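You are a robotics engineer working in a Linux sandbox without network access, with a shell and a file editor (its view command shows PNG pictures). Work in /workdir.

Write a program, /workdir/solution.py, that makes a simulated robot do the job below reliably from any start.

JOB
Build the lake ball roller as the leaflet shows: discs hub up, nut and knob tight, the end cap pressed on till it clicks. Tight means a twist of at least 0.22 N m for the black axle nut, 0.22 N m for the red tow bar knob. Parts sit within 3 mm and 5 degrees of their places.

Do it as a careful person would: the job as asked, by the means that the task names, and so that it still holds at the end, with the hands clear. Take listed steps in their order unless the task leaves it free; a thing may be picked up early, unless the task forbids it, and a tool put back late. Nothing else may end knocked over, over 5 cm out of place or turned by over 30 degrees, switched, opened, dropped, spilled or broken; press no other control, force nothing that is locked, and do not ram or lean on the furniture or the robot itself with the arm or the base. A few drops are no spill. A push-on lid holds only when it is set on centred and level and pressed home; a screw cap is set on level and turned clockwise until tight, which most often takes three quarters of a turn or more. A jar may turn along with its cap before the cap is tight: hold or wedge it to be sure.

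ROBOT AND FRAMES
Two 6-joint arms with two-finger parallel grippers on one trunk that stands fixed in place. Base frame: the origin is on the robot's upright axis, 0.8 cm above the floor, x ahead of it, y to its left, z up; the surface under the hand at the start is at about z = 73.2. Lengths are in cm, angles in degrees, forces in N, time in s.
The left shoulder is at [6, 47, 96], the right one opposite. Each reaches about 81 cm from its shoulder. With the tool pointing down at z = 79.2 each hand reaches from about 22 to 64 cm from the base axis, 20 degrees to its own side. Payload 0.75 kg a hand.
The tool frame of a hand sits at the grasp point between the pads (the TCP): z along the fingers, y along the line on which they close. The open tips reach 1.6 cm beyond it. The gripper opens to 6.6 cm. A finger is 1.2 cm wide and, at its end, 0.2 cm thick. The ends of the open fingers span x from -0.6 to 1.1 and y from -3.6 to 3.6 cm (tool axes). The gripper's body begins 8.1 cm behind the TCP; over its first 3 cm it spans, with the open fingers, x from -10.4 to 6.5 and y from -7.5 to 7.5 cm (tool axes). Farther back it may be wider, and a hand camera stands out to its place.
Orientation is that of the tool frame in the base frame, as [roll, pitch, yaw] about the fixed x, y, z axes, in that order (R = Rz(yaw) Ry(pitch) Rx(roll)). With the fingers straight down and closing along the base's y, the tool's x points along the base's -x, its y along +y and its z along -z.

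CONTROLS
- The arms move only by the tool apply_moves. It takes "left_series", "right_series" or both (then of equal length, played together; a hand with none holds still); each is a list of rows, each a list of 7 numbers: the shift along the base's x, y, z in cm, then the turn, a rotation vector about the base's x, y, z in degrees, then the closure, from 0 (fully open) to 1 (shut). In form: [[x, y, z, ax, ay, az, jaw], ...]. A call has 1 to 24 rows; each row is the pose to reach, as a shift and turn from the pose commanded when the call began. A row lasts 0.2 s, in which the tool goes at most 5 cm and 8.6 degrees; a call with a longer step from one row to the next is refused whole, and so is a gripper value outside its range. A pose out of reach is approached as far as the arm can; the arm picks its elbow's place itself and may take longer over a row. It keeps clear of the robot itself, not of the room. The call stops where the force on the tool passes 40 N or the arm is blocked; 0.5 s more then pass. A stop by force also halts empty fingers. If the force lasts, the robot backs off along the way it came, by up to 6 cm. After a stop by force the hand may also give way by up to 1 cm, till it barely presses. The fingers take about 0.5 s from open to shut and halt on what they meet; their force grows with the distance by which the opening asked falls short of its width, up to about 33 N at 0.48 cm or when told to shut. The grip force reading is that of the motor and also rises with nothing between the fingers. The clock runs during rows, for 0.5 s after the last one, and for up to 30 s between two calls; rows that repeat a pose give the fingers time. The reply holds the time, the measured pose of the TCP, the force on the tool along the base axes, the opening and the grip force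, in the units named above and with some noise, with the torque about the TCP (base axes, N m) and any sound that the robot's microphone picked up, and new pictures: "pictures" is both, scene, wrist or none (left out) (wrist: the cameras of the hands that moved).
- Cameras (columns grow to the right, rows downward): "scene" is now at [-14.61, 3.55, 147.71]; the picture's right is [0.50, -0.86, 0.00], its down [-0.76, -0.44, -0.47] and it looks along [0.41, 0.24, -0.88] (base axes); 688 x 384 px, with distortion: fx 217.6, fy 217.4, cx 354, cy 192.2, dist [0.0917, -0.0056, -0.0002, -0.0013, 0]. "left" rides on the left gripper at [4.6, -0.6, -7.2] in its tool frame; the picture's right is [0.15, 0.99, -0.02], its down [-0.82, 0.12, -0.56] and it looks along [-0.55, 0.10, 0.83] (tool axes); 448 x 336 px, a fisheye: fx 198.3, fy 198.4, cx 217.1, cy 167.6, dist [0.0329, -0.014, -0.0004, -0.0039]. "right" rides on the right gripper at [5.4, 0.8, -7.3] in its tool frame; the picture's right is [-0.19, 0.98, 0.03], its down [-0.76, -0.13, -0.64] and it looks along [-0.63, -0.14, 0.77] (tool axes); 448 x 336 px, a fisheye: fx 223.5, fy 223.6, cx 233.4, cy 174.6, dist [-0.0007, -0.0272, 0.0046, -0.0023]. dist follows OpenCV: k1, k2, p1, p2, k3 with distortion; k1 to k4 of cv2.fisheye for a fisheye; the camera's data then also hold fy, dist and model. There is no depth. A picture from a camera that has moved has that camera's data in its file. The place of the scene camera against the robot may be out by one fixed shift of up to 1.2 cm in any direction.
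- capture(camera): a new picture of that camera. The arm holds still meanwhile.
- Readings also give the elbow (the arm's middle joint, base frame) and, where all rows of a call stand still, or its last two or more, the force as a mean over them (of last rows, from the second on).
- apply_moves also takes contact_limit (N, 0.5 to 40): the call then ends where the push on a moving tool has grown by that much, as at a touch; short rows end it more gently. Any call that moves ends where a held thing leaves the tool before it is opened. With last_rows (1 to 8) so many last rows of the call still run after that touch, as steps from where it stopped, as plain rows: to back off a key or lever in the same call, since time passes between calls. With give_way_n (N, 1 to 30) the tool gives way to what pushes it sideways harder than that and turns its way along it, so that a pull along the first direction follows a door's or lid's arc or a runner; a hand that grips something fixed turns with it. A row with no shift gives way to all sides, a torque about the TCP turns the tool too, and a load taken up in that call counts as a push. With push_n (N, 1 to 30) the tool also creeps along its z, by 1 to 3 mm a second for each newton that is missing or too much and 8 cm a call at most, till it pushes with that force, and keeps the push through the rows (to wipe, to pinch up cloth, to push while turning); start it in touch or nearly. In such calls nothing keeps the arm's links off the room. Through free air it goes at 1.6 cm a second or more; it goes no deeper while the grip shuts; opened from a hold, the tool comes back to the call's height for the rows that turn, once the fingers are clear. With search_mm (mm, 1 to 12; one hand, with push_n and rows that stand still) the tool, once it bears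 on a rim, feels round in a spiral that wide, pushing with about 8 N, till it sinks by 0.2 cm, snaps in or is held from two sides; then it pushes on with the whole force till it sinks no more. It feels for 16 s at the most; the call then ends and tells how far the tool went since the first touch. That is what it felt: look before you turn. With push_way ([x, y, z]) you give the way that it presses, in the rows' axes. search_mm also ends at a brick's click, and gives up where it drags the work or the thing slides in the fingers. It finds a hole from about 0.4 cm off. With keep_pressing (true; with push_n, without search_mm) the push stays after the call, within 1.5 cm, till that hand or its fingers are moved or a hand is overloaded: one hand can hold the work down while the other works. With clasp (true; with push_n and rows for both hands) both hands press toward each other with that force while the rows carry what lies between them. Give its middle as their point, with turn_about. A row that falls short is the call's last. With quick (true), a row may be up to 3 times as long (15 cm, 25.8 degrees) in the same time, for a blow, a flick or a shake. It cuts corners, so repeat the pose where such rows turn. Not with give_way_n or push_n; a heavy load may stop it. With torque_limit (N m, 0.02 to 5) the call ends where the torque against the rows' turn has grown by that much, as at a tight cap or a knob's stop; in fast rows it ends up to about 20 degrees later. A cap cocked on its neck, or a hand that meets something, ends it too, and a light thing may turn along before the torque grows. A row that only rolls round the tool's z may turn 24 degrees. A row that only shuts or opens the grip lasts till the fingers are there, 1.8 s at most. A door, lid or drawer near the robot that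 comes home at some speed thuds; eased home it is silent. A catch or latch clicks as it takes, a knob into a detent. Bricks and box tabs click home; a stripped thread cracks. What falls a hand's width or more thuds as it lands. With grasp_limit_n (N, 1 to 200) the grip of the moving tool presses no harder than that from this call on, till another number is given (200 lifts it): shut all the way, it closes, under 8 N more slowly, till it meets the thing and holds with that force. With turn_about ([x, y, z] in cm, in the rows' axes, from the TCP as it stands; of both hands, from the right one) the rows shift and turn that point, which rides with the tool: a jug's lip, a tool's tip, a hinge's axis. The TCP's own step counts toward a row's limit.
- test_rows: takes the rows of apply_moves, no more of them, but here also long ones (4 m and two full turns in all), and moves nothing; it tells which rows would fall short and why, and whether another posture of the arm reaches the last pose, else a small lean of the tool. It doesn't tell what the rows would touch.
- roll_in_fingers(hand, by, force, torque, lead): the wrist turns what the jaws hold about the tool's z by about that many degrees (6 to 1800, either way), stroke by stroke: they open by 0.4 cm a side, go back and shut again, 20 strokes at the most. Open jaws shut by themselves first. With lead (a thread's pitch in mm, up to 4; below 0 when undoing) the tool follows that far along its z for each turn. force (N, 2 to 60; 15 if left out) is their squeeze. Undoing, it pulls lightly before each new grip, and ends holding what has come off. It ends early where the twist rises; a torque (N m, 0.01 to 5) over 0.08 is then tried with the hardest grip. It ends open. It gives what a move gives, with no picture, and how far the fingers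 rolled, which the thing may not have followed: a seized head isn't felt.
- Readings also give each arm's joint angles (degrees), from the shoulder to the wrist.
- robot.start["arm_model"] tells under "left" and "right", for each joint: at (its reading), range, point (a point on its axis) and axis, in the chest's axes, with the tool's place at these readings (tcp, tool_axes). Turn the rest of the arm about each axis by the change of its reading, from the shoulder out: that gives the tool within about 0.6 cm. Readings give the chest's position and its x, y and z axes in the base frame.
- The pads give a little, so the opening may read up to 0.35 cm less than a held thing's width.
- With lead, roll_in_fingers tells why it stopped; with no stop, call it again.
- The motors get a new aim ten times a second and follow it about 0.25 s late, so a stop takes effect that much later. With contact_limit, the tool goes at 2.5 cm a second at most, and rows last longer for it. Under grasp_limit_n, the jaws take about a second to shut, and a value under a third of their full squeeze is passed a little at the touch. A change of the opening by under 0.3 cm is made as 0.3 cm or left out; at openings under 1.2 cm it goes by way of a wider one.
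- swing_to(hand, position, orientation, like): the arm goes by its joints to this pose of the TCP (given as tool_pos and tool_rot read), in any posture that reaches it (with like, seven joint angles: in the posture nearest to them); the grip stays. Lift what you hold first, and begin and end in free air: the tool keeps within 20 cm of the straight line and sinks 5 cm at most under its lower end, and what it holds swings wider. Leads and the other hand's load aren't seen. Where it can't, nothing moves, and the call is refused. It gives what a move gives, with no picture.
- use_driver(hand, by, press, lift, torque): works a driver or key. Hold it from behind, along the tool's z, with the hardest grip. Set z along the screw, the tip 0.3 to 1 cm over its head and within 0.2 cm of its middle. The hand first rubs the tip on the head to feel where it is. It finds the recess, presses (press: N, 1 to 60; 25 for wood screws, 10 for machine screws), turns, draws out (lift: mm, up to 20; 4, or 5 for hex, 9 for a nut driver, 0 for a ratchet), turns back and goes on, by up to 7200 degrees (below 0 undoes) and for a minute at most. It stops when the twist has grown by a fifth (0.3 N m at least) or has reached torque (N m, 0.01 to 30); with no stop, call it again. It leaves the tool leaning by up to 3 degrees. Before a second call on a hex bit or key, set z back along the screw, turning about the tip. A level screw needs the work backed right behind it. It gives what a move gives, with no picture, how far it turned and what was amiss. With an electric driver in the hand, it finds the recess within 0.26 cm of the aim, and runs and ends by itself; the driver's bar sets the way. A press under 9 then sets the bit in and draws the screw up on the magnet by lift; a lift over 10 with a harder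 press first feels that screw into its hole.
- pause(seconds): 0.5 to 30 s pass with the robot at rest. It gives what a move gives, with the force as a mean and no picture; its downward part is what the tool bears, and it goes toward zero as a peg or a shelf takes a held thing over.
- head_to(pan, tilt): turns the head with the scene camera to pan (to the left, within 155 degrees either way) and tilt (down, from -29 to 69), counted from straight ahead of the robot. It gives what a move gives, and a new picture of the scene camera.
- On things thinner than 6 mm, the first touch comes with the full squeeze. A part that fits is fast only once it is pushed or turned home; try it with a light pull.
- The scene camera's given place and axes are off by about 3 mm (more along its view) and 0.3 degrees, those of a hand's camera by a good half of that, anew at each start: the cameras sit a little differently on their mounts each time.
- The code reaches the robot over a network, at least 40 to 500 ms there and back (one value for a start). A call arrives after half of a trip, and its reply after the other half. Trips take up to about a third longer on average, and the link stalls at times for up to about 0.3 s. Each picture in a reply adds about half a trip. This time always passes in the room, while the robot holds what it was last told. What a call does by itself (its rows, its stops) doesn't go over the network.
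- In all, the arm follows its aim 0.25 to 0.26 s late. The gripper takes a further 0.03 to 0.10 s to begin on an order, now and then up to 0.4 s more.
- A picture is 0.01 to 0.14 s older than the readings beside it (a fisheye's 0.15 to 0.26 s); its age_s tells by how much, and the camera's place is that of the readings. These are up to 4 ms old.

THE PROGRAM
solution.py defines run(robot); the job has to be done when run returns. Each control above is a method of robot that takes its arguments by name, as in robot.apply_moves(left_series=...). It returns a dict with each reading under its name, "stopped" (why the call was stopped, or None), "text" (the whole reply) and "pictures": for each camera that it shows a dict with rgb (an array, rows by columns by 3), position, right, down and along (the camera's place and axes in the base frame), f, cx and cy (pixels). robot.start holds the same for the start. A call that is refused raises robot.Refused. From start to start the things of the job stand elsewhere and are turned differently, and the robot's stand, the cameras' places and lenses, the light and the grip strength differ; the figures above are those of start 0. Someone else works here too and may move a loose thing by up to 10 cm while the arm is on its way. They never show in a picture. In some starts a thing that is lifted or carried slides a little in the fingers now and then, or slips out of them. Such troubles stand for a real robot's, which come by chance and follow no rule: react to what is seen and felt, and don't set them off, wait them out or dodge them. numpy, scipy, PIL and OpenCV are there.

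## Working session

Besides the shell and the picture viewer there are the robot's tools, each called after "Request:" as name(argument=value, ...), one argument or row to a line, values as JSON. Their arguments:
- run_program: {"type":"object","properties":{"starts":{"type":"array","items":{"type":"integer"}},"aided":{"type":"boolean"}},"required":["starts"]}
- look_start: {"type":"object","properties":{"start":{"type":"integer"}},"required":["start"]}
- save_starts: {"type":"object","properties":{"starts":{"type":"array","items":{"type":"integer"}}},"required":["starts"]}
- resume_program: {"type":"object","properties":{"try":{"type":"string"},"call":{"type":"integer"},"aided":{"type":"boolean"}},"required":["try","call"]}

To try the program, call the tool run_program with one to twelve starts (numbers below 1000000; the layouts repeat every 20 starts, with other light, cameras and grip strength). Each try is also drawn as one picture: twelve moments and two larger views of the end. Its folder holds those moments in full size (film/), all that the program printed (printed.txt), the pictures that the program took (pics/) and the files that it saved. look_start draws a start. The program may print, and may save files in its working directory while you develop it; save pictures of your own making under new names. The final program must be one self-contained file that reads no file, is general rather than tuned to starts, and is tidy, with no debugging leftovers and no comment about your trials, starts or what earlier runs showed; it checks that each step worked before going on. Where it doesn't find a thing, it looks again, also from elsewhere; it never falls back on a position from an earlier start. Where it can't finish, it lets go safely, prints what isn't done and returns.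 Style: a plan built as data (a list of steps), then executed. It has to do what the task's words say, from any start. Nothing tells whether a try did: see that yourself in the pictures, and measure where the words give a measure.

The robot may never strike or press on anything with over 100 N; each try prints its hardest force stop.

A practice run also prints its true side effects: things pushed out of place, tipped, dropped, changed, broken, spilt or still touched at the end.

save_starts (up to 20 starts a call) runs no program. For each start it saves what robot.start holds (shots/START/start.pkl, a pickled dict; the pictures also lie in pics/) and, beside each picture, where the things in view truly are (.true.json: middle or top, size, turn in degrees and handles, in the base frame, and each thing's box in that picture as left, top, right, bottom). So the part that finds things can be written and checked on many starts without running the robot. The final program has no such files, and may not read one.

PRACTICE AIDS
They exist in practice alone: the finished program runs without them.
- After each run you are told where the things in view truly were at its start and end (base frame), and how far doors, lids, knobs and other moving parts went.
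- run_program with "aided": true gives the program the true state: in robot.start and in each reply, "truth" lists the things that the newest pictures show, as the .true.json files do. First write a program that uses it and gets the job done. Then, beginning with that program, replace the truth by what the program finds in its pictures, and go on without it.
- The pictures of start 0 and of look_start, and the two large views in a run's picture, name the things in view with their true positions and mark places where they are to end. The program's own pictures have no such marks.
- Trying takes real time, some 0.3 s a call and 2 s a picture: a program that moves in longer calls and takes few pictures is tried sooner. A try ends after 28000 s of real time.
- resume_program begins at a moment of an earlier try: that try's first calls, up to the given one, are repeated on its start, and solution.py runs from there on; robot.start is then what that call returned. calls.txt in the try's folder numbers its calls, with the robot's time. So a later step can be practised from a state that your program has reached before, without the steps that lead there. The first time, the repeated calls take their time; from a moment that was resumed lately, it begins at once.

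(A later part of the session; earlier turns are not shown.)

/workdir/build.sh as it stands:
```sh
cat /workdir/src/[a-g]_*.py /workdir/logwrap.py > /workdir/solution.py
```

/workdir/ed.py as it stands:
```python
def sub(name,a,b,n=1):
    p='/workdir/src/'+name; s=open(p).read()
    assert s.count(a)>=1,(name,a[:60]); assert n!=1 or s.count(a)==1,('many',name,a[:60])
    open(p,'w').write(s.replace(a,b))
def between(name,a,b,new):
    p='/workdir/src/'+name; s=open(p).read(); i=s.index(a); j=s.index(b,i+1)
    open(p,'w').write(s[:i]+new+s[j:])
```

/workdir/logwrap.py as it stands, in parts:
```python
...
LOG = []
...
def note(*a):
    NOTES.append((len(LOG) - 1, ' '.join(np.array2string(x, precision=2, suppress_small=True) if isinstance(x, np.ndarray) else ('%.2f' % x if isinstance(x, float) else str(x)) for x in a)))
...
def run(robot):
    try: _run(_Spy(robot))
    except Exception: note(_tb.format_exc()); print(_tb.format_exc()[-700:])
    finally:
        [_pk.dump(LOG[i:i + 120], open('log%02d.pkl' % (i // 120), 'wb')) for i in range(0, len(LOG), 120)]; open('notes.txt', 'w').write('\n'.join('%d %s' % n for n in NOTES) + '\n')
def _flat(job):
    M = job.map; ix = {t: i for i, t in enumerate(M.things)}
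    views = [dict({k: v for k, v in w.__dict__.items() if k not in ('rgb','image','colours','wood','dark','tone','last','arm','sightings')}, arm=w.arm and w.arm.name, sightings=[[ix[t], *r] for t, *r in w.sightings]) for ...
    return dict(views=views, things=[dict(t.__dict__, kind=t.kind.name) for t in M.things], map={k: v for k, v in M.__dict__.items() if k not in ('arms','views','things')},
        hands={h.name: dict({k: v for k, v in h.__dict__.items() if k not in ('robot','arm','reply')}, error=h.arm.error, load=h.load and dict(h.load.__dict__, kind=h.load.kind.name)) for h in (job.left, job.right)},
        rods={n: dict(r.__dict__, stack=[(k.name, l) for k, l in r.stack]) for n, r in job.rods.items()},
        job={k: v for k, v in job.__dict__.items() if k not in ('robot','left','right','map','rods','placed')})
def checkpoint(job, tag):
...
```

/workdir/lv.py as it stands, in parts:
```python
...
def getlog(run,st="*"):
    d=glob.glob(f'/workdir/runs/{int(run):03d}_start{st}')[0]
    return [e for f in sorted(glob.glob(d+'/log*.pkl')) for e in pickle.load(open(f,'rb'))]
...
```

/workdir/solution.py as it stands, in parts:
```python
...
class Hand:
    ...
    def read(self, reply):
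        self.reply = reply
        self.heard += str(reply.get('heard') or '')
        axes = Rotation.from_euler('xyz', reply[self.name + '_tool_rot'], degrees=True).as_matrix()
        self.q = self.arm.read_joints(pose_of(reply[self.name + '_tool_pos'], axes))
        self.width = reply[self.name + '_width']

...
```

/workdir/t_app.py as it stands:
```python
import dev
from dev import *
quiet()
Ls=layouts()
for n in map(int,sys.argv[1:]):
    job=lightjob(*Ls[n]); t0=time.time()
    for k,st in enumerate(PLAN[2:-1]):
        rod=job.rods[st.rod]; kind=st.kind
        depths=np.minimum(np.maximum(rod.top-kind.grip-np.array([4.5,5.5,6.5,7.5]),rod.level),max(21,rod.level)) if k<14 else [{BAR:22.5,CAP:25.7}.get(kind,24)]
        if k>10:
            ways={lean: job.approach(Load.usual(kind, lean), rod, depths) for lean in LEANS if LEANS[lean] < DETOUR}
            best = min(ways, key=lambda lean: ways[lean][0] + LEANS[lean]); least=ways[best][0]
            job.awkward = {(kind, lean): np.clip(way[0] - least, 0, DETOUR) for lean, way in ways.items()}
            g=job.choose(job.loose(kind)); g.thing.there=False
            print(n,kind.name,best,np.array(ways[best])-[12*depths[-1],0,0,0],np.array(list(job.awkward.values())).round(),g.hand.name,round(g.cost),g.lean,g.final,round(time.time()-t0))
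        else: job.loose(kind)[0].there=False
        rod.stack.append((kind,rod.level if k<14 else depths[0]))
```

```bash
cd /workdir && export OMP_NUM_THREADS=1 && python3 -c "
from ed import *
sub('f_job.py','+ 10 * abs(bank)','+ 25 * abs(bank)')"; python3 t_app.py 4 | grep 'side'; sh nt.sh 023_start68 . 120 | awk '$1>=44 && $1<=58 || $1>=425 && $1<=462' | head -50; sh nt.sh 023_start59 . 150 | awk '$1>=838 && $1<=846'; python3 - <<'EOF'
from lv import *
for s,i,n in ((68,51,'knob'),(59,247,'orange'),(69,67,'orange'),(69,131,'green')):
    L=getlog(23,s)
    for j in range(i-1,i+3):
        r=L[j]['r']; h='left' if 'left_series' in L[i]['k'] else 'right'
        print(s,j,L[j]['name'],r['time'],r[h+'_tool_pos'],r[h+'_width'],[(t['centre'],t.get('tilt')) for t in r.get('truth',[]) if n in t['name']][:3] if j in (i-1,i+2) else '')
EOF
```

```text
4 side bar 48 [211.12 264.16   4.    22.5 ] [130.  93. 130.  50.   0. 130.] left 88 48 True 1
44 put [30. -4. 73.31] [30.05 -4.02 73.34] [ 44.4 223.2 2.19]
46 pick left red tow bar knob [53.15 9.09] [227.48 395.81 28. 2.13 -6. ]
48 inspect red tow bar knob [53.18 9.03 73.2 ] 1.00
49 down [ 0.06 0.2 -0.03]
50 grip 3.04
50 inspect red tow bar knob [53.17 8.93 73.16] 0.94
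51 STOP stopped in row 6 (left hand): the held thing left the tool; the commanded pose is now the measured one
52 TROUBLE the red tow bar knob slipped out of the fingers
53 ===== thread white bush (axle)
53 approach [ 6.8 0. 18.9]
55 tip [-0.14 -0.02 0. ] 0.8330488
55 pick left white bush [34.12 3.34] [ 42.9 252. 35. 1.43 0. ]
58 inspect white bush [34.12 3.38 73.28] 0.97
428 inspect side bar [43.64 20.2 95.85] 0.85
428 ===== screw on red tow bar knob (tow bar)
428 approach [ 28.59 350. 24.05]
429 tip [ 0.12 -0.08 0. ] 0.85279393
429 pick left red tow bar knob [55.33 14.54] [276.87 256. 43.5 0.95 -18. ]
432 inspect red tow bar knob [54.91 14.55 73.33] 0.60
433 down [0.05 0.13 0.01]
434 grip 3.51
434 inspect red tow bar knob [54.99 14.51 73.3 ] 0.56
436 inspect red tow bar knob [54.95 14.5 73.32] 0.57
441 pick left red tow bar knob [54.81 14.6 ] [296.48 249.69 43.5 1.06 -24. ]
443 inspect red tow bar knob [54.91 14.51 73.32] 0.58
444 STOP left hand out of reach, approached as far as the arm can
445 down [-0.29 0.44 1.11]
446 inspect red tow bar knob [55. 14.59 73.36] 0.53
448 inspect red tow bar knob [54.99 14.52 73.3 ] 0.58
448 pick left red tow bar knob [54.87 14.51] [417.34 249.29 43.5 1.06 -18. ]
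449 inspect red tow bar knob [54.92 14.56 73.29] 0.57
454 pick left red tow bar knob [54.91 14.67] [297.02 251.73 43.5 1. -24. ]
456 inspect red tow bar knob [54.92 14.54 73.27] 0.62
457 STOP left hand out of reach, approached as far as the arm can
458 down [-0.35 0.21 0.46]
459 STOP left hand out of reach, approached as far as the arm can
460 TROUBLE the left arm was stopped: left hand out of reach, approached as far as the arm can
461 approach [ 28.59 350. 24.05]
838 press 1.00 [ 0.02 -0.03 0.18] [ 1.2 -2.8 7.5 0.09 0.23 0.1 ] 
839 press 1.20 [ 0.03 -0.04 0.36] [-0.4 -1.7 9. -0.07 0.05 0.03] 
840 press 1.40 [ 0.11 -0.08 0.53] [-2.3 -2.7 15.3 0.13 0.17 0.16] 
841 press 1.60 [ 0.05 -0.08 0.64] [-2.5 -0.7 16.4 0.02 -0.15 -0.03] snap
842 STOP left hand out of reach, approached as far as the arm can
845 inspect blue end cap [54.74 22.6 99.37] 0.82
845 ===== stand clear
68 50 apply_moves 207.2 [52.88, 8.99, 75.65] 3.04 []
68 51 apply_moves 209.5 [52.86, 8.91, 81.15] 0.0 
68 52 swing_to 210.4 [52.76, 8.97, 80.69] 0.0 
68 53 apply_moves 212.0 [52.67, 8.94, 80.62] 1.81 []
59 246 apply_moves 802.2 [37.98, 33.68, 75.56] 3.06 [([37.2, 33.3, 74.4], 0), ([54.6, 22.6, 76.4], 0)]
59 247 apply_moves 804.8 [37.66, 33.86, 81.58] 0.0 
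59 248 swing_to 805.8 [37.67, 33.89, 81.51] 0.0 
59 249 apply_moves 807.4 [37.66, 33.89, 81.5] 1.8 [([36.8, 33.8, 74.4], 0), ([54.6, 22.6, 76.4], 0)]
69 66 apply_moves 246.3 [34.84, 51.84, 75.89] 3.06 [([50.1, 67.3, 74.2], 0), ([34.6, 52.7, 74.2], 0)]
69 67 apply_moves 248.8 [34.7, 51.9, 81.43] 0.0 
69 68 swing_to 249.9 [34.69, 51.89, 81.4] 0.0 
69 69 apply_moves 251.6 [34.7, 51.9, 81.4] 1.79 [([50.1, 67.3, 74.2], 0), ([34.2, 52.6, 74.2], 0)]
69 130 apply_moves 449.1 [48.06, 52.36, 75.81] 3.06 [([62.1, 28.4, 74.2], 0), ([55.6, 5.9, 74.2], 0), ([47.7, 53.0, 74.2], 0)]
69 131 apply_moves 451.9 [47.92, 52.28, 81.53] 0.0 
69 132 swing_to 453.0 [47.82, 52.29, 81.34] 0.0 
69 133 apply_moves 454.7 [47.78, 52.28, 81.24] 1.79 [([62.1, 28.4, 74.2], 0), ([55.6, 5.9, 74.2], 0), ([47.3, 52.9, 74.2], 0)]
```

```bash
cd /workdir && sh build.sh && python3 -c "import ast;ast.parse(open('solution.py').read())"
```

```text
(no output)
```

Request:
run_program(
  starts=[64,45,84,85,81,82,90,71,72,73,74,75],
  aided=true,
)

```text
start 64: the program ran to its end; ended at 161 s after 46 calls; force stops 0; side effects: none; picture: runs/024_start64/film.png
truly, at the start (base frame, cm): white bush middle [41.8, -27.6, 74.9], turned -149.0 degrees; orange disc middle [51.3, 67.9, 75.1], turned 13.0 degrees; black spacer middle [55.0, -12.7, 75.6], turned 82.0 degrees; green disc middle [69.2, 61.6, 75.1], turned -103.0 degrees; black spacer middle [51.5, 31.5, 75.6], turned -93.0 degrees; green disc middle [54.8, 41.6, 75.1], turned 171.0 degrees; black spacer middle [57.6, 2.4, 75.6], turned -9.0 degrees; green disc middle [71.0, -17.4, 75.1], turned -55.0 degrees; black spacer middle [39.4, 9.8, 75.6], turned 118.0 degrees; orange disc middle [70.7, 37.5, 75.1], turned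 159.0 degrees; white bush middle [51.3, 14.0, 74.9], turned 14.0 degrees; grey sleeve middle [48.9, -2.7, 80.1], turned 160.0 degrees; yellow rope bobbin middle [40.3, -7.4, 75.5], turned 136.0 degrees; grey sleeve middle [46.6, -10.1, 80.1], turned -47.0 degrees; side bar middle [44.5, 26.3, 76.3], turned 82.0 degrees; black axle nut middle [51.8, -32.4, 75.3], turned -162.0 degrees
truly, at the end (base frame, cm): white bush middle [41.8, -27.6, 74.9], turned -149.0 degrees; orange disc middle [51.3, 67.9, 75.1], turned 13.0 degrees; black spacer middle [55.0, -12.7, 75.6], turned 82.0 degrees; green disc middle [69.2, 61.6, 75.1], turned -103.0 degrees; black spacer middle [51.5, 31.5, 75.6], turned -93.0 degrees; green disc middle [54.8, 41.6, 75.1], turned 171.0 degrees; black spacer middle [57.6, 2.4, 75.6], turned -9.0 degrees; green disc middle [71.0, -17.4, 75.1], turned -55.0 degrees; black spacer middle [39.4, 9.8, 75.6], turned 118.0 degrees; orange disc middle [70.7, 37.5, 75.1], turned 159.0 degrees; white bush middle [60.6, 24.0, 75.7], turned 17.0 degrees; grey sleeve middle [48.9, -2.7, 80.1], turned 160.0 degrees; yellow rope bobbin middle [40.3, -7.4, 75.5], turned 136.0 degrees; grey sleeve middle [46.6, -10.1, 80.1], turned -47.0 degrees; side bar middle [44.5, 26.3, 76.3], turned 82.0 degrees; black axle nut middle [51.8, -32.4, 75.3], turned -162.0 degrees
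ne 1866, in run
    try: _run(_Spy(robot))
         ~~~~^^^^^^^^^^^^^
  File "solution.py", line 1847, in run
    Job(robot).carry_out(PLAN)
    ~~~~~~~~~~~~~~~~~~~~^^^^^^
  File "solution.py", line 1805, in carry_out
    self.done = index; checkpoint(self, str(step))  # DEV
                       ~~~~~~~~~~^^^^^^^^^^^^^^^^^
  File "solution.py", line 1878, in checkpoint
    job.robot.tag = tag; note('=====', tag); _pk.dump(_flat(job), open('state_%03d.pkl' % (len(LOG) - 1), 'wb'))
                                             ~~~~~~~~^^^^^^^^^^^^^^^^^^^^^^^^^^^^^^^^^^^^^^^^^^^^^^^^^^^^^^^^^^^
_pickle.PicklingError: Can't pickle <class '<run_path>.Kind'>: import of module '<run_path>' failed

start 45: the program ran to its end; ended at 262 s after 75 calls; force stops 0; side effects: none; picture: runs/024_start45/film.png
truly, at the start (base frame, cm): white bush middle [37.5, 19.5, 74.0], turned -57.0 degrees; orange disc middle [68.9, -16.0, 74.2], turned -96.0 degrees; black spacer middle [27.0, 30.1, 74.7], turned -64.0 degrees; green disc middle [37.5, 28.3, 74.2], turned -83.0 degrees; black spacer middle [30.5, -9.6, 74.7], turned -123.0 degrees; green disc middle [46.1, 45.5, 74.2], turned 65.0 degrees; black spacer middle [46.2, -30.5, 74.7], turned -90.0 degrees; green disc middle [32.5, 46.0, 74.2], turned 112.0 degrees; black spacer middle [45.4, -5.2, 74.7], turned 28.0 degrees; orange disc middle [57.9, 19.9, 74.2], turned -171.0 degrees; white bush middle [63.1, 3.8, 74.0], turned 2.0 degrees; grey sleeve middle [50.9, -30.6, 79.2], turned -55.0 degrees; yellow rope bobbin middle [42.3, -8.7, 74.6], turned 32.0 degrees; grey sleeve middle [54.2, -34.3, 79.2], turned -139.0 degrees; side bar middle [29.2, 14.2, 75.4], turned -88.0 degrees; black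 axle nut middle [34.2, -37.8, 74.4], turned 95.0 degrees
truly, at the end (base frame, cm): white bush middle [37.5, 19.5, 74.0], turned -57.0 degrees; orange disc middle [68.9, -16.0, 74.2], turned -96.0 degrees; black spacer middle [27.0, 30.1, 74.7], turned -64.0 degrees; green disc middle [37.5, 28.3, 74.2], turned -83.0 degrees; black spacer middle [30.5, -9.6, 74.7], turned -123.0 degrees; green disc middle [46.1, 45.5, 74.2], turned 65.0 degrees; black spacer middle [46.2, -30.5, 74.7], turned -90.0 degrees; green disc middle [32.5, 46.0, 74.2], turned 112.0 degrees; black spacer middle [45.4, -5.2, 74.7], turned 28.0 degrees; orange disc middle [32.9, -1.0, 74.2], turned 50.0 degrees; white bush middle [48.9, 12.6, 74.8], turned 91.0 degrees; grey sleeve middle [50.9, -30.6, 79.2], turned -55.0 degrees; yellow rope bobbin middle [42.3, -8.7, 74.6], turned 32.0 degrees; grey sleeve middle [54.2, -34.3, 79.2], turned -139.0 degrees; side bar middle [29.2, 14.2, 75.4], turned -88.0 degrees; black axle nut middle [34.2, -37.8, 74.4], turned 95.0 degrees
ne 1866, in run
    try: _run(_Spy(robot))
         ~~~~^^^^^^^^^^^^^
  File "solution.py", line 1847, in run
    Job(robot).carry_out(PLAN)
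    ~~~~~~~~~~~~~~~~~~~~^^^^^^
  File "solution.py", line 1805, in carry_out
    self.done = index; checkpoint(self, str(step))  # DEV
                       ~~~~~~~~~~^^^^^^^^^^^^^^^^^
  File "solution.py", line 1878, in checkpoint
    job.robot.tag = tag; note('=====', tag); _pk.dump(_flat(job), open('state_%03d.pkl' % (len(LOG) - 1), 'wb'))
                                             ~~~~~~~~^^^^^^^^^^^^^^^^^^^^^^^^^^^^^^^^^^^^^^^^^^^^^^^^^^^^^^^^^^^
_pickle.PicklingError: Can't pickle <class '<run_path>.Kind'>: import of module '<run_path>' failed

start 84: the program ran to its end; ended at 154 s after 44 calls; force stops 0; side effects: none; picture: runs/024_start84/film.png
truly, at the start (base frame, cm): white bush middle [41.8, -27.6, 74.9], turned -149.0 degrees; orange disc middle [51.3, 67.9, 75.1], turned 13.0 degrees; black spacer middle [55.0, -12.7, 75.6], turned 82.0 degrees; green disc middle [69.2, 61.6, 75.1], turned -103.0 degrees; black spacer middle [51.5, 31.5, 75.6], turned -93.0 degrees; green disc middle [54.8, 41.6, 75.1], turned 171.0 degrees; black spacer middle [57.6, 2.5, 75.6], turned -9.0 degrees; green disc middle [71.0, -17.3, 75.1], turned -55.0 degrees; black spacer middle [39.4, 9.8, 75.6], turned 118.0 degrees; orange disc middle [70.7, 37.5, 75.1], turned 159.0 degrees; white bush middle [51.3, 14.1, 74.9], turned 14.0 degrees; grey sleeve middle [48.9, -2.7, 80.1], turned 160.0 degrees; yellow rope bobbin middle [40.3, -7.4, 75.5], turned 136.0 degrees; grey sleeve middle [46.6, -10.1, 80.1], turned -47.0 degrees; side bar middle [44.5, 26.4, 76.3], turned 82.0 degrees; black axle nut middle [51.8, -32.4, 75.3], turned -162.0 degrees
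truly, at the end (base frame, cm): white bush middle [41.8, -27.6, 74.9], turned -149.0 degrees; orange disc middle [51.3, 67.9, 75.1], turned 13.0 degrees; black spacer middle [55.0, -12.7, 75.6], turned 82.0 degrees; green disc middle [69.2, 61.6, 75.1], turned -103.0 degrees; black spacer middle [51.5, 31.5, 75.6], turned -93.0 degrees; green disc middle [54.8, 41.6, 75.1], turned 171.0 degrees; black spacer middle [57.6, 2.5, 75.6], turned -9.0 degrees; green disc middle [71.0, -17.3, 75.1], turned -55.0 degrees; black spacer middle [39.4, 9.8, 75.6], turned 118.0 degrees; orange disc middle [70.7, 37.5, 75.1], turned 159.0 degrees; white bush middle [60.6, 24.0, 75.7], turned -22.0 degrees; grey sleeve middle [48.9, -2.7, 80.1], turned 160.0 degrees; yellow rope bobbin middle [40.3, -7.4, 75.5], turned 136.0 degrees; grey sleeve middle [46.6, -10.1, 80.1], turned -47.0 degrees; side bar middle [44.5, 26.4, 76.3], turned 82.0 degrees; black axle nut middle [51.8, -32.4, 75.3], turned -162.0 degrees
ne 1866, in run
    try: _run(_Spy(robot))
         ~~~~^^^^^^^^^^^^^
  File "solution.py", line 1847, in run
    Job(robot).carry_out(PLAN)
    ~~~~~~~~~~~~~~~~~~~~^^^^^^
  File "solution.py", line 1805, in carry_out
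    self.done = index; checkpoint(self, str(step))  # DEV
                       ~~~~~~~~~~^^^^^^^^^^^^^^^^^
  File "solution.py", line 1878, in checkpoint
    job.robot.tag = tag; note('=====', tag); _pk.dump(_flat(job), open('state_%03d.pkl' % (len(LOG) - 1), 'wb'))
                                             ~~~~~~~~^^^^^^^^^^^^^^^^^^^^^^^^^^^^^^^^^^^^^^^^^^^^^^^^^^^^^^^^^^^
_pickle.PicklingError: Can't pickle <class '<run_path>.Kind'>: import of module '<run_path>' failed

start 85: the program ran to its end; ended at 232 s after 62 calls; force stops 0; side effects: none; picture: runs/024_start85/film.png
truly, at the start (base frame, cm): white bush middle [37.5, 19.5, 74.0], turned -57.0 degrees; orange disc middle [68.9, -16.0, 74.2], turned -96.0 degrees; black spacer middle [27.0, 30.1, 74.7], turned -64.0 degrees; green disc middle [37.5, 28.3, 74.2], turned -83.0 degrees; black spacer middle [30.5, -9.6, 74.7], turned -123.0 degrees; green disc middle [46.1, 45.5, 74.2], turned 65.0 degrees; black spacer middle [46.2, -30.5, 74.7], turned -90.0 degrees; green disc middle [32.5, 46.0, 74.2], turned 112.0 degrees; black spacer middle [45.4, -5.2, 74.7], turned 28.0 degrees; orange disc middle [57.9, 19.9, 74.2], turned -171.0 degrees; white bush middle [63.1, 3.8, 74.0], turned 2.0 degrees; grey sleeve middle [50.9, -30.6, 79.2], turned -55.0 degrees; yellow rope bobbin middle [42.3, -8.7, 74.6], turned 32.0 degrees; grey sleeve middle [54.2, -34.3, 79.2], turned -139.0 degrees; side bar middle [29.2, 14.2, 75.4], turned -88.0 degrees; black axle nut middle [34.2, -37.8, 74.4], turned 95.0 degrees
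truly, at the end (base frame, cm): white bush middle [37.5, 19.5, 74.0], turned -57.0 degrees; orange disc middle [68.9, -16.0, 74.2], turned -96.0 degrees; black spacer middle [27.0, 30.1, 74.7], turned -64.0 degrees; green disc middle [37.5, 28.3, 74.2], turned -83.0 degrees; black spacer middle [30.5, -9.6, 74.7], turned -123.0 degrees; green disc middle [46.1, 45.5, 74.2], turned 65.0 degrees; black spacer middle [46.2, -30.5, 74.7], turned -90.0 degrees; green disc middle [32.5, 46.0, 74.2], turned 112.0 degrees; black spacer middle [45.4, -5.2, 74.7], turned 28.0 degrees; orange disc middle [49.5, 33.3, 74.2], turned -141.0 degrees; white bush middle [49.0, 12.6, 74.8], turned -108.0 degrees; grey sleeve middle [50.9, -30.6, 79.2], turned -55.0 degrees; yellow rope bobbin middle [42.3, -8.7, 74.6], turned 32.0 degrees; grey sleeve middle [54.2, -34.3, 79.2], turned -139.0 degrees; side bar middle [29.2, 14.2, 75.4], turned -88.0 degrees; black axle nut middle [34.2, -37.8, 74.4], turned 95.0 degrees
ne 1866, in run
    try: _run(_Spy(robot))
         ~~~~^^^^^^^^^^^^^
  File "solution.py", line 1847, in run
    Job(robot).carry_out(PLAN)
    ~~~~~~~~~~~~~~~~~~~~^^^^^^
  File "solution.py", line 1805, in carry_out
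    self.done = index; checkpoint(self, str(step))  # DEV
                       ~~~~~~~~~~^^^^^^^^^^^^^^^^^
  File "solution.py", line 1878, in checkpoint
    job.robot.tag = tag; note('=====', tag); _pk.dump(_flat(job), open('state_%03d.pkl' % (len(LOG) - 1), 'wb'))
                                             ~~~~~~~~^^^^^^^^^^^^^^^^^^^^^^^^^^^^^^^^^^^^^^^^^^^^^^^^^^^^^^^^^^^
_pickle.PicklingError: Can't pickle <class '<run_path>.Kind'>: import of module '<run_path>' failed

start 81: the program ran to its end; ended at 232 s after 65 calls; force stops 0; side effects: none; picture: runs/024_start81/film.png
truly, at the start (base frame, cm): white bush middle [38.5, 7.5, 74.2], turned 26.0 degrees; orange disc middle [40.6, 56.4, 74.4], turned -177.0 degrees; black spacer middle [34.7, -7.2, 74.9], turned 73.0 degrees; green disc middle [29.9, 35.2, 74.4], turned 31.0 degrees; black spacer middle [27.3, -4.9, 74.9], turned 151.0 degrees; green disc middle [51.1, 33.1, 74.4], turned -165.0 degrees; black spacer middle [61.3, -19.7, 74.9], turned 171.0 degrees; green disc middle [54.9, 8.2, 74.4], turned 21.0 degrees; black spacer middle [29.5, 22.2, 74.9], turned 93.0 degrees; orange disc middle [22.7, 54.8, 74.4], turned 177.0 degrees; white bush middle [36.5, 16.4, 74.2], turned -54.0 degrees; grey sleeve middle [42.3, -15.5, 79.4], turned 58.0 degrees; yellow rope bobbin middle [53.8, -4.4, 74.8], turned 149.0 degrees; grey sleeve middle [43.2, -19.0, 79.4], turned -13.0 degrees; side bar middle [25.8, 11.2, 75.6], turned 101.0 degrees; black axle nut middle [33.1, -14.6, 74.6], turned -156.0 degrees
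truly, at the end (base frame, cm): white bush middle [38.5, 7.5, 74.2], turned 26.0 degrees; orange disc middle [40.6, 56.4, 74.4], turned -177.0 degrees; black spacer middle [34.7, -7.2, 74.9], turned 73.0 degrees; green disc middle [29.9, 35.2, 74.4], turned 31.0 degrees; black spacer middle [27.3, -4.9, 74.9], turned 151.0 degrees; green disc middle [51.1, 33.1, 74.4], turned -165.0 degrees; black spacer middle [61.3, -19.7, 74.9], turned 171.0 degrees; green disc middle [41.1, 42.3, 74.4], turned -11.0 degrees; black spacer middle [29.5, 22.2, 74.9], turned 93.0 degrees; orange disc middle [22.7, 54.8, 74.4], turned 177.0 degrees; white bush middle [42.0, 20.8, 75.0], turned -106.0 degrees; grey sleeve middle [42.3, -15.5, 79.4], turned 58.0 degrees; yellow rope bobbin middle [53.8, -4.4, 74.8], turned 149.0 degrees; grey sleeve middle [43.2, -19.0, 79.4], turned -13.0 degrees; side bar middle [25.8, 11.2, 75.6], turned 101.0 degrees; black axle nut middle [33.1, -14.6, 74.6], turned -156.0 degrees
ne 1866, in run
    try: _run(_Spy(robot))
         ~~~~^^^^^^^^^^^^^
  File "solution.py", line 1847, in run
    Job(robot).carry_out(PLAN)
    ~~~~~~~~~~~~~~~~~~~~^^^^^^
  File "solution.py", line 1805, in carry_out
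    self.done = index; checkpoint(self, str(step))  # DEV
                       ~~~~~~~~~~^^^^^^^^^^^^^^^^^
  File "solution.py", line 1878, in checkpoint
    job.robot.tag = tag; note('=====', tag); _pk.dump(_flat(job), open('state_%03d.pkl' % (len(LOG) - 1), 'wb'))
                                             ~~~~~~~~^^^^^^^^^^^^^^^^^^^^^^^^^^^^^^^^^^^^^^^^^^^^^^^^^^^^^^^^^^^
_pickle.PicklingError: Can't pickle <class '<run_path>.Kind'>: import of module '<run_path>' failed

start 82: the program ran to its end; ended at 311 s after 80 calls; force stops 0; side effects: none; picture: runs/024_start82/film.png
truly, at the start (base frame, cm): white bush middle [45.3, 0.3, 74.7], turned 167.0 degrees; orange disc middle [29.6, 38.1, 74.9], turned -175.0 degrees; black spacer middle [52.7, -14.6, 75.4], turned -157.0 degrees; green disc middle [45.6, 55.9, 74.9], turned -26.0 degrees; black spacer middle [46.5, -8.5, 75.4], turned 117.0 degrees; green disc middle [52.9, 12.2, 74.9], turned 180.0 degrees; black spacer middle [56.2, -0.4, 75.4], turned 118.0 degrees; green disc middle [27.7, 62.3, 74.9], turned -47.0 degrees; black spacer middle [31.1, 25.6, 75.4], turned 61.0 degrees; orange disc middle [47.8, 40.1, 74.9], turned -29.0 degrees; white bush middle [33.1, 12.9, 74.7], turned -27.0 degrees; grey sleeve middle [33.3, -13.8, 79.9], turned -70.0 degrees; yellow rope bobbin middle [35.9, -31.6, 75.3], turned 179.0 degrees; grey sleeve middle [33.1, -18.4, 79.9], turned 95.0 degrees; side bar middle [27.3, 16.3, 76.1], turned 111.0 degrees; black axle nut middle [23.3, 0.4, 75.1], turned 156.0 degrees
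truly, at the end (base frame, cm): white bush middle [43.4, 24.3, 75.5], turned -23.0 degrees; orange disc middle [29.6, 38.1, 74.9], turned -175.0 degrees; black spacer middle [52.7, -14.6, 75.4], turned -157.0 degrees; green disc middle [45.6, 55.9, 74.9], turned -26.0 degrees; black spacer middle [46.5, -8.5, 75.4], turned 117.0 degrees; green disc middle [33.5, 49.8, 74.9], turned 168.0 degrees; black spacer middle [56.2, -0.4, 75.4], turned 118.0 degrees; green disc middle [27.7, 62.3, 74.9], turned -47.0 degrees; black spacer middle [31.1, 25.6, 75.4], turned 61.0 degrees; orange disc middle [47.8, 40.1, 74.9], turned -29.0 degrees; white bush middle [33.1, 12.9, 74.7], turned -27.0 degrees; grey sleeve middle [33.3, -13.8, 79.9], turned -70.0 degrees; yellow rope bobbin middle [35.9, -31.6, 75.3], turned 179.0 degrees; grey sleeve middle [33.1, -18.4, 79.9], turned 95.0 degrees; side bar middle [27.3, 16.3, 76.1], turned 111.0 degrees; black axle nut middle [23.3, 0.4, 75.1], turned 156.0 degrees
ne 1866, in run
    try: _run(_Spy(robot))
         ~~~~^^^^^^^^^^^^^
  File "solution.py", line 1847, in run
    Job(robot).carry_out(PLAN)
    ~~~~~~~~~~~~~~~~~~~~^^^^^^
  File "solution.py", line 1805, in carry_out
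    self.done = index; checkpoint(self, str(step))  # DEV
                       ~~~~~~~~~~^^^^^^^^^^^^^^^^^
  File "solution.py", line 1878, in checkpoint
    job.robot.tag = tag; note('=====', tag); _pk.dump(_flat(job), open('state_%03d.pkl' % (len(LOG) - 1), 'wb'))
                                             ~~~~~~~~^^^^^^^^^^^^^^^^^^^^^^^^^^^^^^^^^^^^^^^^^^^^^^^^^^^^^^^^^^^
_pickle.PicklingError: Can't pickle <class '<run_path>.Kind'>: import of module '<run_path>' failed

start 90: the program ran to its end; ended at 226 s after 55 calls; force stops 0; side effects: none; picture: runs/024_start90/film.png
truly, at the start (base frame, cm): white bush middle [23.9, -4.8, 74.6], turned -1.0 degrees; orange disc middle [48.8, -4.9, 74.8], turned 110.0 degrees; black spacer middle [31.8, 18.4, 75.3], turned 40.0 degrees; green disc middle [56.1, 14.4, 74.8], turned 91.0 degrees; black spacer middle [54.7, -22.3, 75.3], turned 147.0 degrees; green disc middle [42.9, 37.3, 74.8], turned 13.0 degrees; black spacer middle [40.3, -1.8, 75.3], turned 172.0 degrees; green disc middle [30.7, 65.9, 74.8], turned 131.0 degrees; black spacer middle [66.5, -15.8, 75.3], turned 77.0 degrees; orange disc middle [24.1, 30.6, 74.8], turned -170.0 degrees; white bush middle [30.6, -0.8, 74.6], turned 20.0 degrees; grey sleeve middle [42.2, -20.4, 79.8], turned -144.0 degrees; yellow rope bobbin middle [24.6, -25.3, 75.2], turned 8.0 degrees; grey sleeve middle [44.1, -23.0, 79.8], turned -23.0 degrees; side bar middle [25.1, 12.3, 76.0], turned -93.0 degrees; black axle nut middle [50.5, -15.2, 75.0], turned -120.0 degrees
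truly, at the end (base frame, cm): white bush middle [42.2, 18.3, 75.4], turned 147.0 degrees; orange disc middle [48.8, -4.9, 74.8], turned 110.0 degrees; black spacer middle [31.8, 18.4, 75.3], turned 40.0 degrees; green disc middle [39.6, 52.9, 74.8], turned -6.0 degrees; black spacer middle [54.7, -22.3, 75.3], turned 147.0 degrees; green disc middle [42.9, 37.3, 74.8], turned 13.0 degrees; black spacer middle [40.3, -1.8, 75.3], turned 172.0 degrees; green disc middle [30.7, 65.9, 74.8], turned 131.0 degrees; black spacer middle [66.5, -15.8, 75.3], turned 77.0 degrees; orange disc middle [24.1, 30.6, 74.8], turned -170.0 degrees; white bush middle [30.6, -0.8, 74.6], turned 20.0 degrees; grey sleeve middle [42.2, -20.4, 79.8], turned -144.0 degrees; yellow rope bobbin middle [24.6, -25.3, 75.2], turned 8.0 degrees; grey sleeve middle [44.1, -23.0, 79.8], turned -23.0 degrees; side bar middle [25.1, 12.3, 76.0], turned -93.0 degrees; black axle nut middle [50.5, -15.2, 75.0], turned -120.0 degrees
ne 1866, in run
    try: _run(_Spy(robot))
         ~~~~^^^^^^^^^^^^^
  File "solution.py", line 1847, in run
    Job(robot).carry_out(PLAN)
    ~~~~~~~~~~~~~~~~~~~~^^^^^^
  File "solution.py", line 1805, in carry_out
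    self.done = index; checkpoint(self, str(step))  # DEV
                       ~~~~~~~~~~^^^^^^^^^^^^^^^^^
  File "solution.py", line 1878, in checkpoint
    job.robot.tag = tag; note('=====', tag); _pk.dump(_flat(job), open('state_%03d.pkl' % (len(LOG) - 1), 'wb'))
                                             ~~~~~~~~^^^^^^^^^^^^^^^^^^^^^^^^^^^^^^^^^^^^^^^^^^^^^^^^^^^^^^^^^^^
_pickle.PicklingError: Can't pickle <class '<run_path>.Kind'>: import of module '<run_path>' failed

start 71: the program ran to its end; ended at 214 s after 59 calls; force stops 0; side effects: none; picture: runs/024_start71/film.png
truly, at the start (base frame, cm): white bush middle [39.2, -16.4, 74.3], turned -103.0 degrees; orange disc middle [58.2, 73.6, 74.5], turned -82.0 degrees; black spacer middle [44.3, -8.8, 75.0], turned 81.0 degrees; green disc middle [30.3, 43.5, 74.5], turned -105.0 degrees; black spacer middle [56.8, 3.8, 75.0], turned 155.0 degrees; green disc middle [61.5, 25.4, 74.5], turned -96.0 degrees; black spacer middle [36.8, 9.1, 75.0], turned -121.0 degrees; green disc middle [53.8, 47.4, 74.5], turned -121.0 degrees; black spacer middle [38.7, 19.4, 75.0], turned 26.0 degrees; orange disc middle [37.2, 60.9, 74.5], turned -66.0 degrees; white bush middle [37.0, 33.7, 74.3], turned -94.0 degrees; grey sleeve middle [34.6, -3.9, 79.5], turned 77.0 degrees; yellow rope bobbin middle [51.3, -22.2, 74.9], turned 166.0 degrees; grey sleeve middle [36.3, -9.1, 79.5], turned -131.0 degrees; side bar middle [31.2, 21.1, 75.7], turned 53.0 degrees; black axle nut middle [24.9, 25.6, 74.7], turned 145.0 degrees
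truly, at the end (base frame, cm): white bush middle [47.0, 30.1, 75.1], turned -180.0 degrees; orange disc middle [58.2, 73.6, 74.5], turned -82.0 degrees; black spacer middle [44.3, -8.8, 75.0], turned 81.0 degrees; green disc middle [30.3, 43.5, 74.5], turned -105.0 degrees; black spacer middle [56.8, 3.8, 75.0], turned 155.0 degrees; green disc middle [61.5, 25.4, 74.5], turned -96.0 degrees; black spacer middle [36.8, 9.1, 75.0], turned -121.0 degrees; green disc middle [53.8, 47.4, 74.5], turned -121.0 degrees; black spacer middle [38.7, 19.4, 75.0], turned 26.0 degrees; orange disc middle [37.2, 60.9, 74.5], turned -66.0 degrees; white bush middle [30.0, 35.0, 74.3], turned -92.0 degrees; grey sleeve middle [34.6, -3.9, 79.5], turned 77.0 degrees; yellow rope bobbin middle [51.3, -22.2, 74.9], turned 166.0 degrees; grey sleeve middle [36.3, -9.1, 79.5], turned -131.0 degrees; side bar middle [31.2, 21.1, 75.7], turned 53.0 degrees; black axle nut middle [24.9, 25.6, 74.7], turned 145.0 degrees
ne 1866, in run
    try: _run(_Spy(robot))
         ~~~~^^^^^^^^^^^^^
  File "solution.py", line 1847, in run
    Job(robot).carry_out(PLAN)
    ~~~~~~~~~~~~~~~~~~~~^^^^^^
  File "solution.py", line 1805, in carry_out
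    self.done = index; checkpoint(self, str(step))  # DEV
                       ~~~~~~~~~~^^^^^^^^^^^^^^^^^
  File "solution.py", line 1878, in checkpoint
    job.robot.tag = tag; note('=====', tag); _pk.dump(_flat(job), open('state_%03d.pkl' % (len(LOG) - 1), 'wb'))
                                             ~~~~~~~~^^^^^^^^^^^^^^^^^^^^^^^^^^^^^^^^^^^^^^^^^^^^^^^^^^^^^^^^^^^
_pickle.PicklingError: Can't pickle <class '<run_path>.Kind'>: import of module '<run_path>' failed

start 72: the program ran to its end; ended at 204 s after 54 calls; force stops 0; side effects: none; picture: runs/024_start72/film.png
truly, at the start (base frame, cm): white bush middle [42.1, -5.4, 73.7], turned 145.0 degrees; orange disc middle [28.8, 41.3, 73.9], turned 123.0 degrees; black spacer middle [30.6, 4.1, 74.4], turned 109.0 degrees; green disc middle [55.5, 9.8, 73.9], turned -118.0 degrees; black spacer middle [48.8, -20.1, 74.4], turned 144.0 degrees; green disc middle [39.9, 59.6, 73.9], turned -136.0 degrees; black spacer middle [52.1, -9.5, 74.4], turned 116.0 degrees; green disc middle [25.5, 55.3, 73.9], turned -60.0 degrees; black spacer middle [28.2, -18.5, 74.4], turned 166.0 degrees; orange disc middle [52.7, 44.1, 73.9], turned -154.0 degrees; white bush middle [26.5, -4.4, 73.7], turned 73.0 degrees; grey sleeve middle [33.8, -7.0, 78.9], turned -169.0 degrees; yellow rope bobbin middle [38.0, 18.9, 74.3], turned -175.0 degrees; grey sleeve middle [36.8, -10.9, 78.9], turned 4.0 degrees; side bar middle [31.4, 15.4, 75.1], turned 89.0 degrees; black axle nut middle [36.7, -19.8, 74.1], turned -170.0 degrees
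truly, at the end (base frame, cm): white bush middle [44.1, 24.0, 74.5], turned -108.0 degrees; orange disc middle [28.8, 41.3, 73.9], turned 123.0 degrees; black spacer middle [30.6, 4.1, 74.4], turned 109.0 degrees; green disc middle [54.3, 1.8, 73.9], turned -155.0 degrees; black spacer middle [48.8, -20.1, 74.4], turned 144.0 degrees; green disc middle [39.9, 59.6, 73.9], turned -136.0 degrees; black spacer middle [52.1, -9.5, 74.4], turned 116.0 degrees; green disc middle [25.5, 55.3, 73.9], turned -60.0 degrees; black spacer middle [28.2, -18.5, 74.4], turned 166.0 degrees; orange disc middle [52.7, 44.1, 73.9], turned -154.0 degrees; white bush middle [26.5, -4.4, 73.7], turned 73.0 degrees; grey sleeve middle [33.8, -7.0, 78.9], turned -169.0 degrees; yellow rope bobbin middle [38.0, 18.9, 74.3], turned -175.0 degrees; grey sleeve middle [36.8, -10.9, 78.9], turned 4.0 degrees; side bar middle [31.4, 15.4, 75.1], turned 89.0 degrees; black axle nut middle [36.7, -19.8, 74.1], turned -170.0 degrees
ne 1866, in run
    try: _run(_Spy(robot))
         ~~~~^^^^^^^^^^^^^
  File "solution.py", line 1847, in run
    Job(robot).carry_out(PLAN)
    ~~~~~~~~~~~~~~~~~~~~^^^^^^
  File "solution.py", line 1805, in carry_out
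    self.done = index; checkpoint(self, str(step))  # DEV
                       ~~~~~~~~~~^^^^^^^^^^^^^^^^^
  File "solution.py", line 1878, in checkpoint
    job.robot.tag = tag; note('=====', tag); _pk.dump(_flat(job), open('state_%03d.pkl' % (len(LOG) - 1), 'wb'))
                                             ~~~~~~~~^^^^^^^^^^^^^^^^^^^^^^^^^^^^^^^^^^^^^^^^^^^^^^^^^^^^^^^^^^^
_pickle.PicklingError: Can't pickle <class '<run_path>.Kind'>: import of module '<run_path>' failed

start 73: the program ran to its end; ended at 231 s after 59 calls; force stops 0; side effects: none; picture: runs/024_start73/film.png
truly, at the start (base frame, cm): white bush middle [54.1, -2.3, 75.0], turned 59.0 degrees; orange disc middle [27.8, 53.3, 75.3], turned 51.0 degrees; black spacer middle [62.3, -1.8, 75.7], turned 21.0 degrees; green disc middle [26.8, 74.5, 75.3], turned -42.0 degrees; black spacer middle [53.0, -17.3, 75.7], turned -81.0 degrees; green disc middle [42.3, 52.5, 75.3], turned -86.0 degrees; black spacer middle [35.7, 1.6, 75.7], turned 115.0 degrees; green disc middle [43.1, 72.7, 75.3], turned 23.0 degrees; black spacer middle [27.5, -2.6, 75.7], turned 4.0 degrees; orange disc middle [53.5, 7.2, 75.3], turned -123.0 degrees; white bush middle [48.7, -0.9, 75.0], turned 14.0 degrees; grey sleeve middle [42.3, -8.8, 80.2], turned 130.0 degrees; yellow rope bobbin middle [29.1, 13.1, 75.6], turned 115.0 degrees; grey sleeve middle [44.9, -14.3, 80.2], turned 175.0 degrees; side bar middle [30.7, 28.3, 76.4], turned 89.0 degrees; black axle nut middle [36.1, 23.4, 75.5], turned 28.0 degrees
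truly, at the end (base frame, cm): white bush middle [54.1, -2.3, 75.0], turned 59.0 degrees; orange disc middle [27.8, 53.3, 75.3], turned 51.0 degrees; black spacer middle [62.3, -1.8, 75.7], turned 21.0 degrees; green disc middle [26.8, 74.5, 75.3], turned -42.0 degrees; black spacer middle [53.0, -17.3, 75.7], turned -81.0 degrees; green disc middle [42.3, 52.5, 75.3], turned -86.0 degrees; black spacer middle [35.7, 1.6, 75.7], turned 115.0 degrees; green disc middle [43.1, 72.7, 75.3], turned 23.0 degrees; black spacer middle [27.5, -2.6, 75.7], turned 4.0 degrees; orange disc middle [53.5, 7.2, 75.3], turned -123.0 degrees; white bush middle [43.7, 34.5, 75.8], turned 121.0 degrees; grey sleeve middle [42.3, -8.8, 80.2], turned 130.0 degrees; yellow rope bobbin middle [29.1, 13.1, 75.6], turned 115.0 degrees; grey sleeve middle [44.9, -14.3, 80.2], turned 175.0 degrees; side bar middle [30.7, 28.3, 76.4], turned 89.0 degrees; black axle nut middle [36.1, 23.4, 75.5], turned 28.0 degrees
ne 1866, in run
    try: _run(_Spy(robot))
         ~~~~^^^^^^^^^^^^^
  File "solution.py", line 1847, in run
    Job(robot).carry_out(PLAN)
    ~~~~~~~~~~~~~~~~~~~~^^^^^^
  File "solution.py", line 1805, in carry_out
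    self.done = index; checkpoint(self, str(step))  # DEV
                       ~~~~~~~~~~^^^^^^^^^^^^^^^^^
  File "solution.py", line 1878, in checkpoint
    job.robot.tag = tag; note('=====', tag); _pk.dump(_flat(job), open('state_%03d.pkl' % (len(LOG) - 1), 'wb'))
                                             ~~~~~~~~^^^^^^^^^^^^^^^^^^^^^^^^^^^^^^^^^^^^^^^^^^^^^^^^^^^^^^^^^^^
_pickle.PicklingError: Can't pickle <class '<run_path>.Kind'>: import of module '<run_path>' failed

start 74: the program ran to its end; ended at 315 s after 84 calls; force stops 0; side effects: none; picture: runs/024_start74/film.png
truly, at the start (base frame, cm): white bush middle [39.3, 10.7, 75.6], turned -109.0 degrees; orange disc middle [35.9, 68.7, 75.8], turned -85.0 degrees; black spacer middle [51.7, 28.3, 76.3], turned -90.0 degrees; green disc middle [29.6, 50.5, 75.8], turned 75.0 degrees; black spacer middle [32.4, -0.8, 76.3], turned 160.0 degrees; green disc middle [46.5, 48.5, 75.8], turned 141.0 degrees; black spacer middle [28.3, -21.3, 76.3], turned -25.0 degrees; green disc middle [50.3, 62.8, 75.8], turned -162.0 degrees; black spacer middle [25.7, 0.3, 76.3], turned -54.0 degrees; orange disc middle [54.7, -0.3, 75.8], turned -78.0 degrees; white bush middle [25.7, 6.9, 75.6], turned -10.0 degrees; grey sleeve middle [43.2, -9.2, 80.8], turned -6.0 degrees; yellow rope bobbin middle [35.6, 19.3, 76.2], turned 94.0 degrees; grey sleeve middle [44.5, -15.0, 80.8], turned -29.0 degrees; side bar middle [27.7, 32.1, 77.0], turned -85.0 degrees; black axle nut middle [52.9, 15.8, 76.0], turned -155.0 degrees
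truly, at the end (base frame, cm): white bush middle [45.0, 31.8, 76.4], turned -104.0 degrees; orange disc middle [35.9, 68.7, 75.8], turned -85.0 degrees; black spacer middle [43.4, 3.5, 76.3], turned 58.0 degrees; green disc middle [29.6, 50.5, 75.8], turned 75.0 degrees; black spacer middle [32.4, -0.8, 76.3], turned 160.0 degrees; green disc middle [46.5, 48.5, 75.8], turned 141.0 degrees; black spacer middle [28.3, -21.3, 76.3], turned -25.0 degrees; green disc middle [50.3, 62.8, 75.8], turned -162.0 degrees; black spacer middle [25.7, 0.3, 76.3], turned -54.0 degrees; orange disc middle [54.7, -0.3, 75.8], turned -78.0 degrees; white bush middle [25.7, 6.9, 75.6], turned -10.0 degrees; grey sleeve middle [43.2, -9.2, 80.8], turned -6.0 degrees; yellow rope bobbin middle [35.6, 19.3, 76.2], turned 94.0 degrees; grey sleeve middle [44.5, -15.0, 80.8], turned -29.0 degrees; side bar middle [27.7, 32.1, 77.0], turned -85.0 degrees; black axle nut middle [38.8, 57.7, 76.0], turned -12.0 degrees
ne 1866, in run
    try: _run(_Spy(robot))
         ~~~~^^^^^^^^^^^^^
  File "solution.py", line 1847, in run
    Job(robot).carry_out(PLAN)
    ~~~~~~~~~~~~~~~~~~~~^^^^^^
  File "solution.py", line 1805, in carry_out
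    self.done = index; checkpoint(self, str(step))  # DEV
                       ~~~~~~~~~~^^^^^^^^^^^^^^^^^
  File "solution.py", line 1878, in checkpoint
    job.robot.tag = tag; note('=====', tag); _pk.dump(_flat(job), open('state_%03d.pkl' % (len(LOG) - 1), 'wb'))
                                             ~~~~~~~~^^^^^^^^^^^^^^^^^^^^^^^^^^^^^^^^^^^^^^^^^^^^^^^^^^^^^^^^^^^
_pickle.PicklingError: Can't pickle <class '<run_path>.Kind'>: import of module '<run_path>' failed

start 75: the program ran to its end; ended at 216 s after 56 calls; force stops 0; side effects: none; picture: runs/024_start75/film.png
truly, at the start (base frame, cm): white bush middle [41.3, 28.0, 74.8], turned 10.0 degrees; orange disc middle [31.4, 59.6, 75.0], turned 14.0 degrees; black spacer middle [33.3, 2.4, 75.5], turned 166.0 degrees; green disc middle [47.6, 77.1, 75.0], turned -94.0 degrees; black spacer middle [40.6, 16.0, 75.5], turned -24.0 degrees; green disc middle [64.8, 40.0, 75.0], turned -11.0 degrees; black spacer middle [63.1, 19.0, 75.5], turned -79.0 degrees; green disc middle [33.6, 72.6, 75.0], turned 139.0 degrees; black spacer middle [36.6, -5.7, 75.5], turned -88.0 degrees; orange disc middle [58.9, 58.3, 75.0], turned 107.0 degrees; white bush middle [55.1, 19.8, 74.8], turned 73.0 degrees; grey sleeve middle [50.3, 3.7, 80.0], turned 25.0 degrees; yellow rope bobbin middle [56.0, -10.5, 75.4], turned 64.0 degrees; grey sleeve middle [53.2, 0.7, 80.0], turned -109.0 degrees; side bar middle [36.1, 41.9, 76.2], turned 137.0 degrees; black axle nut middle [41.3, -10.3, 75.2], turned -88.0 degrees
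truly, at the end (base frame, cm): white bush middle [50.3, 43.9, 75.6], turned 128.0 degrees; orange disc middle [31.4, 59.6, 75.0], turned 14.0 degrees; black spacer middle [33.3, 2.4, 75.5], turned 166.0 degrees; green disc middle [47.6, 77.1, 75.0], turned -94.0 degrees; black spacer middle [40.6, 16.0, 75.5], turned -24.0 degrees; green disc middle [44.4, 63.5, 75.0], turned -72.0 degrees; black spacer middle [63.1, 19.0, 75.5], turned -79.0 degrees; green disc middle [33.6, 72.6, 75.0], turned 139.0 degrees; black spacer middle [36.6, -5.7, 75.5], turned -88.0 degrees; orange disc middle [58.9, 58.3, 75.0], turned 107.0 degrees; white bush middle [55.1, 19.8, 74.8], turned 73.0 degrees; grey sleeve middle [50.3, 3.7, 80.0], turned 25.0 degrees; yellow rope bobbin middle [56.0, -10.5, 75.4], turned 64.0 degrees; grey sleeve middle [53.2, 0.7, 80.0], turned -109.0 degrees; side bar middle [36.1, 41.9, 76.2], turned 137.0 degrees; black axle nut middle [41.3, -10.3, 75.2], turned -88.0 degrees
ne 1866, in run
    try: _run(_Spy(robot))
         ~~~~^^^^^^^^^^^^^
  File "solution.py", line 1847, in run
    Job(robot).carry_out(PLAN)
    ~~~~~~~~~~~~~~~~~~~~^^^^^^
  File "solution.py", line 1805, in carry_out
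    self.done = index; checkpoint(self, str(step))  # DEV
                       ~~~~~~~~~~^^^^^^^^^^^^^^^^^
  File "solution.py", line 1878, in checkpoint
    job.robot.tag = tag; note('=====', tag); _pk.dump(_flat(job), open('state_%03d.pkl' % (len(LOG) - 1), 'wb'))
                                             ~~~~~~~~^^^^^^^^^^^^^^^^^^^^^^^^^^^^^^^^^^^^^^^^^^^^^^^^^^^^^^^^^^^
_pickle.PicklingError: Can't pickle <class '<run_path>.Kind'>: import of module '<run_path>' failed
```

```bash
cd /workdir && python3 - <<'EOF'
s=open('logwrap.py').read()
s=s.replace("'rods','placed')})","'rods','placed','awkward')})")
s=s.replace("""    job.robot.tag = tag; note('=====', tag); _pk.dump(_flat(job), open('state_%03d.pkl' % (len(LOG) - 1), 'wb'))
""","""    job.robot.tag = tag; note('=====', tag)
    try: _pk.dump(_flat(job), open('state_%03d.pkl' % (len(LOG) - 1), 'wb'))
    except Exception as e: note('no checkpoint', e)
""")
s=s.replace("format_exc()[-700:]","format_exc()[-300:]")
open('logwrap.py','w').write(s)
EOF
sh build.sh; rm -rf runs/024_*
```

```text
(no output)
```

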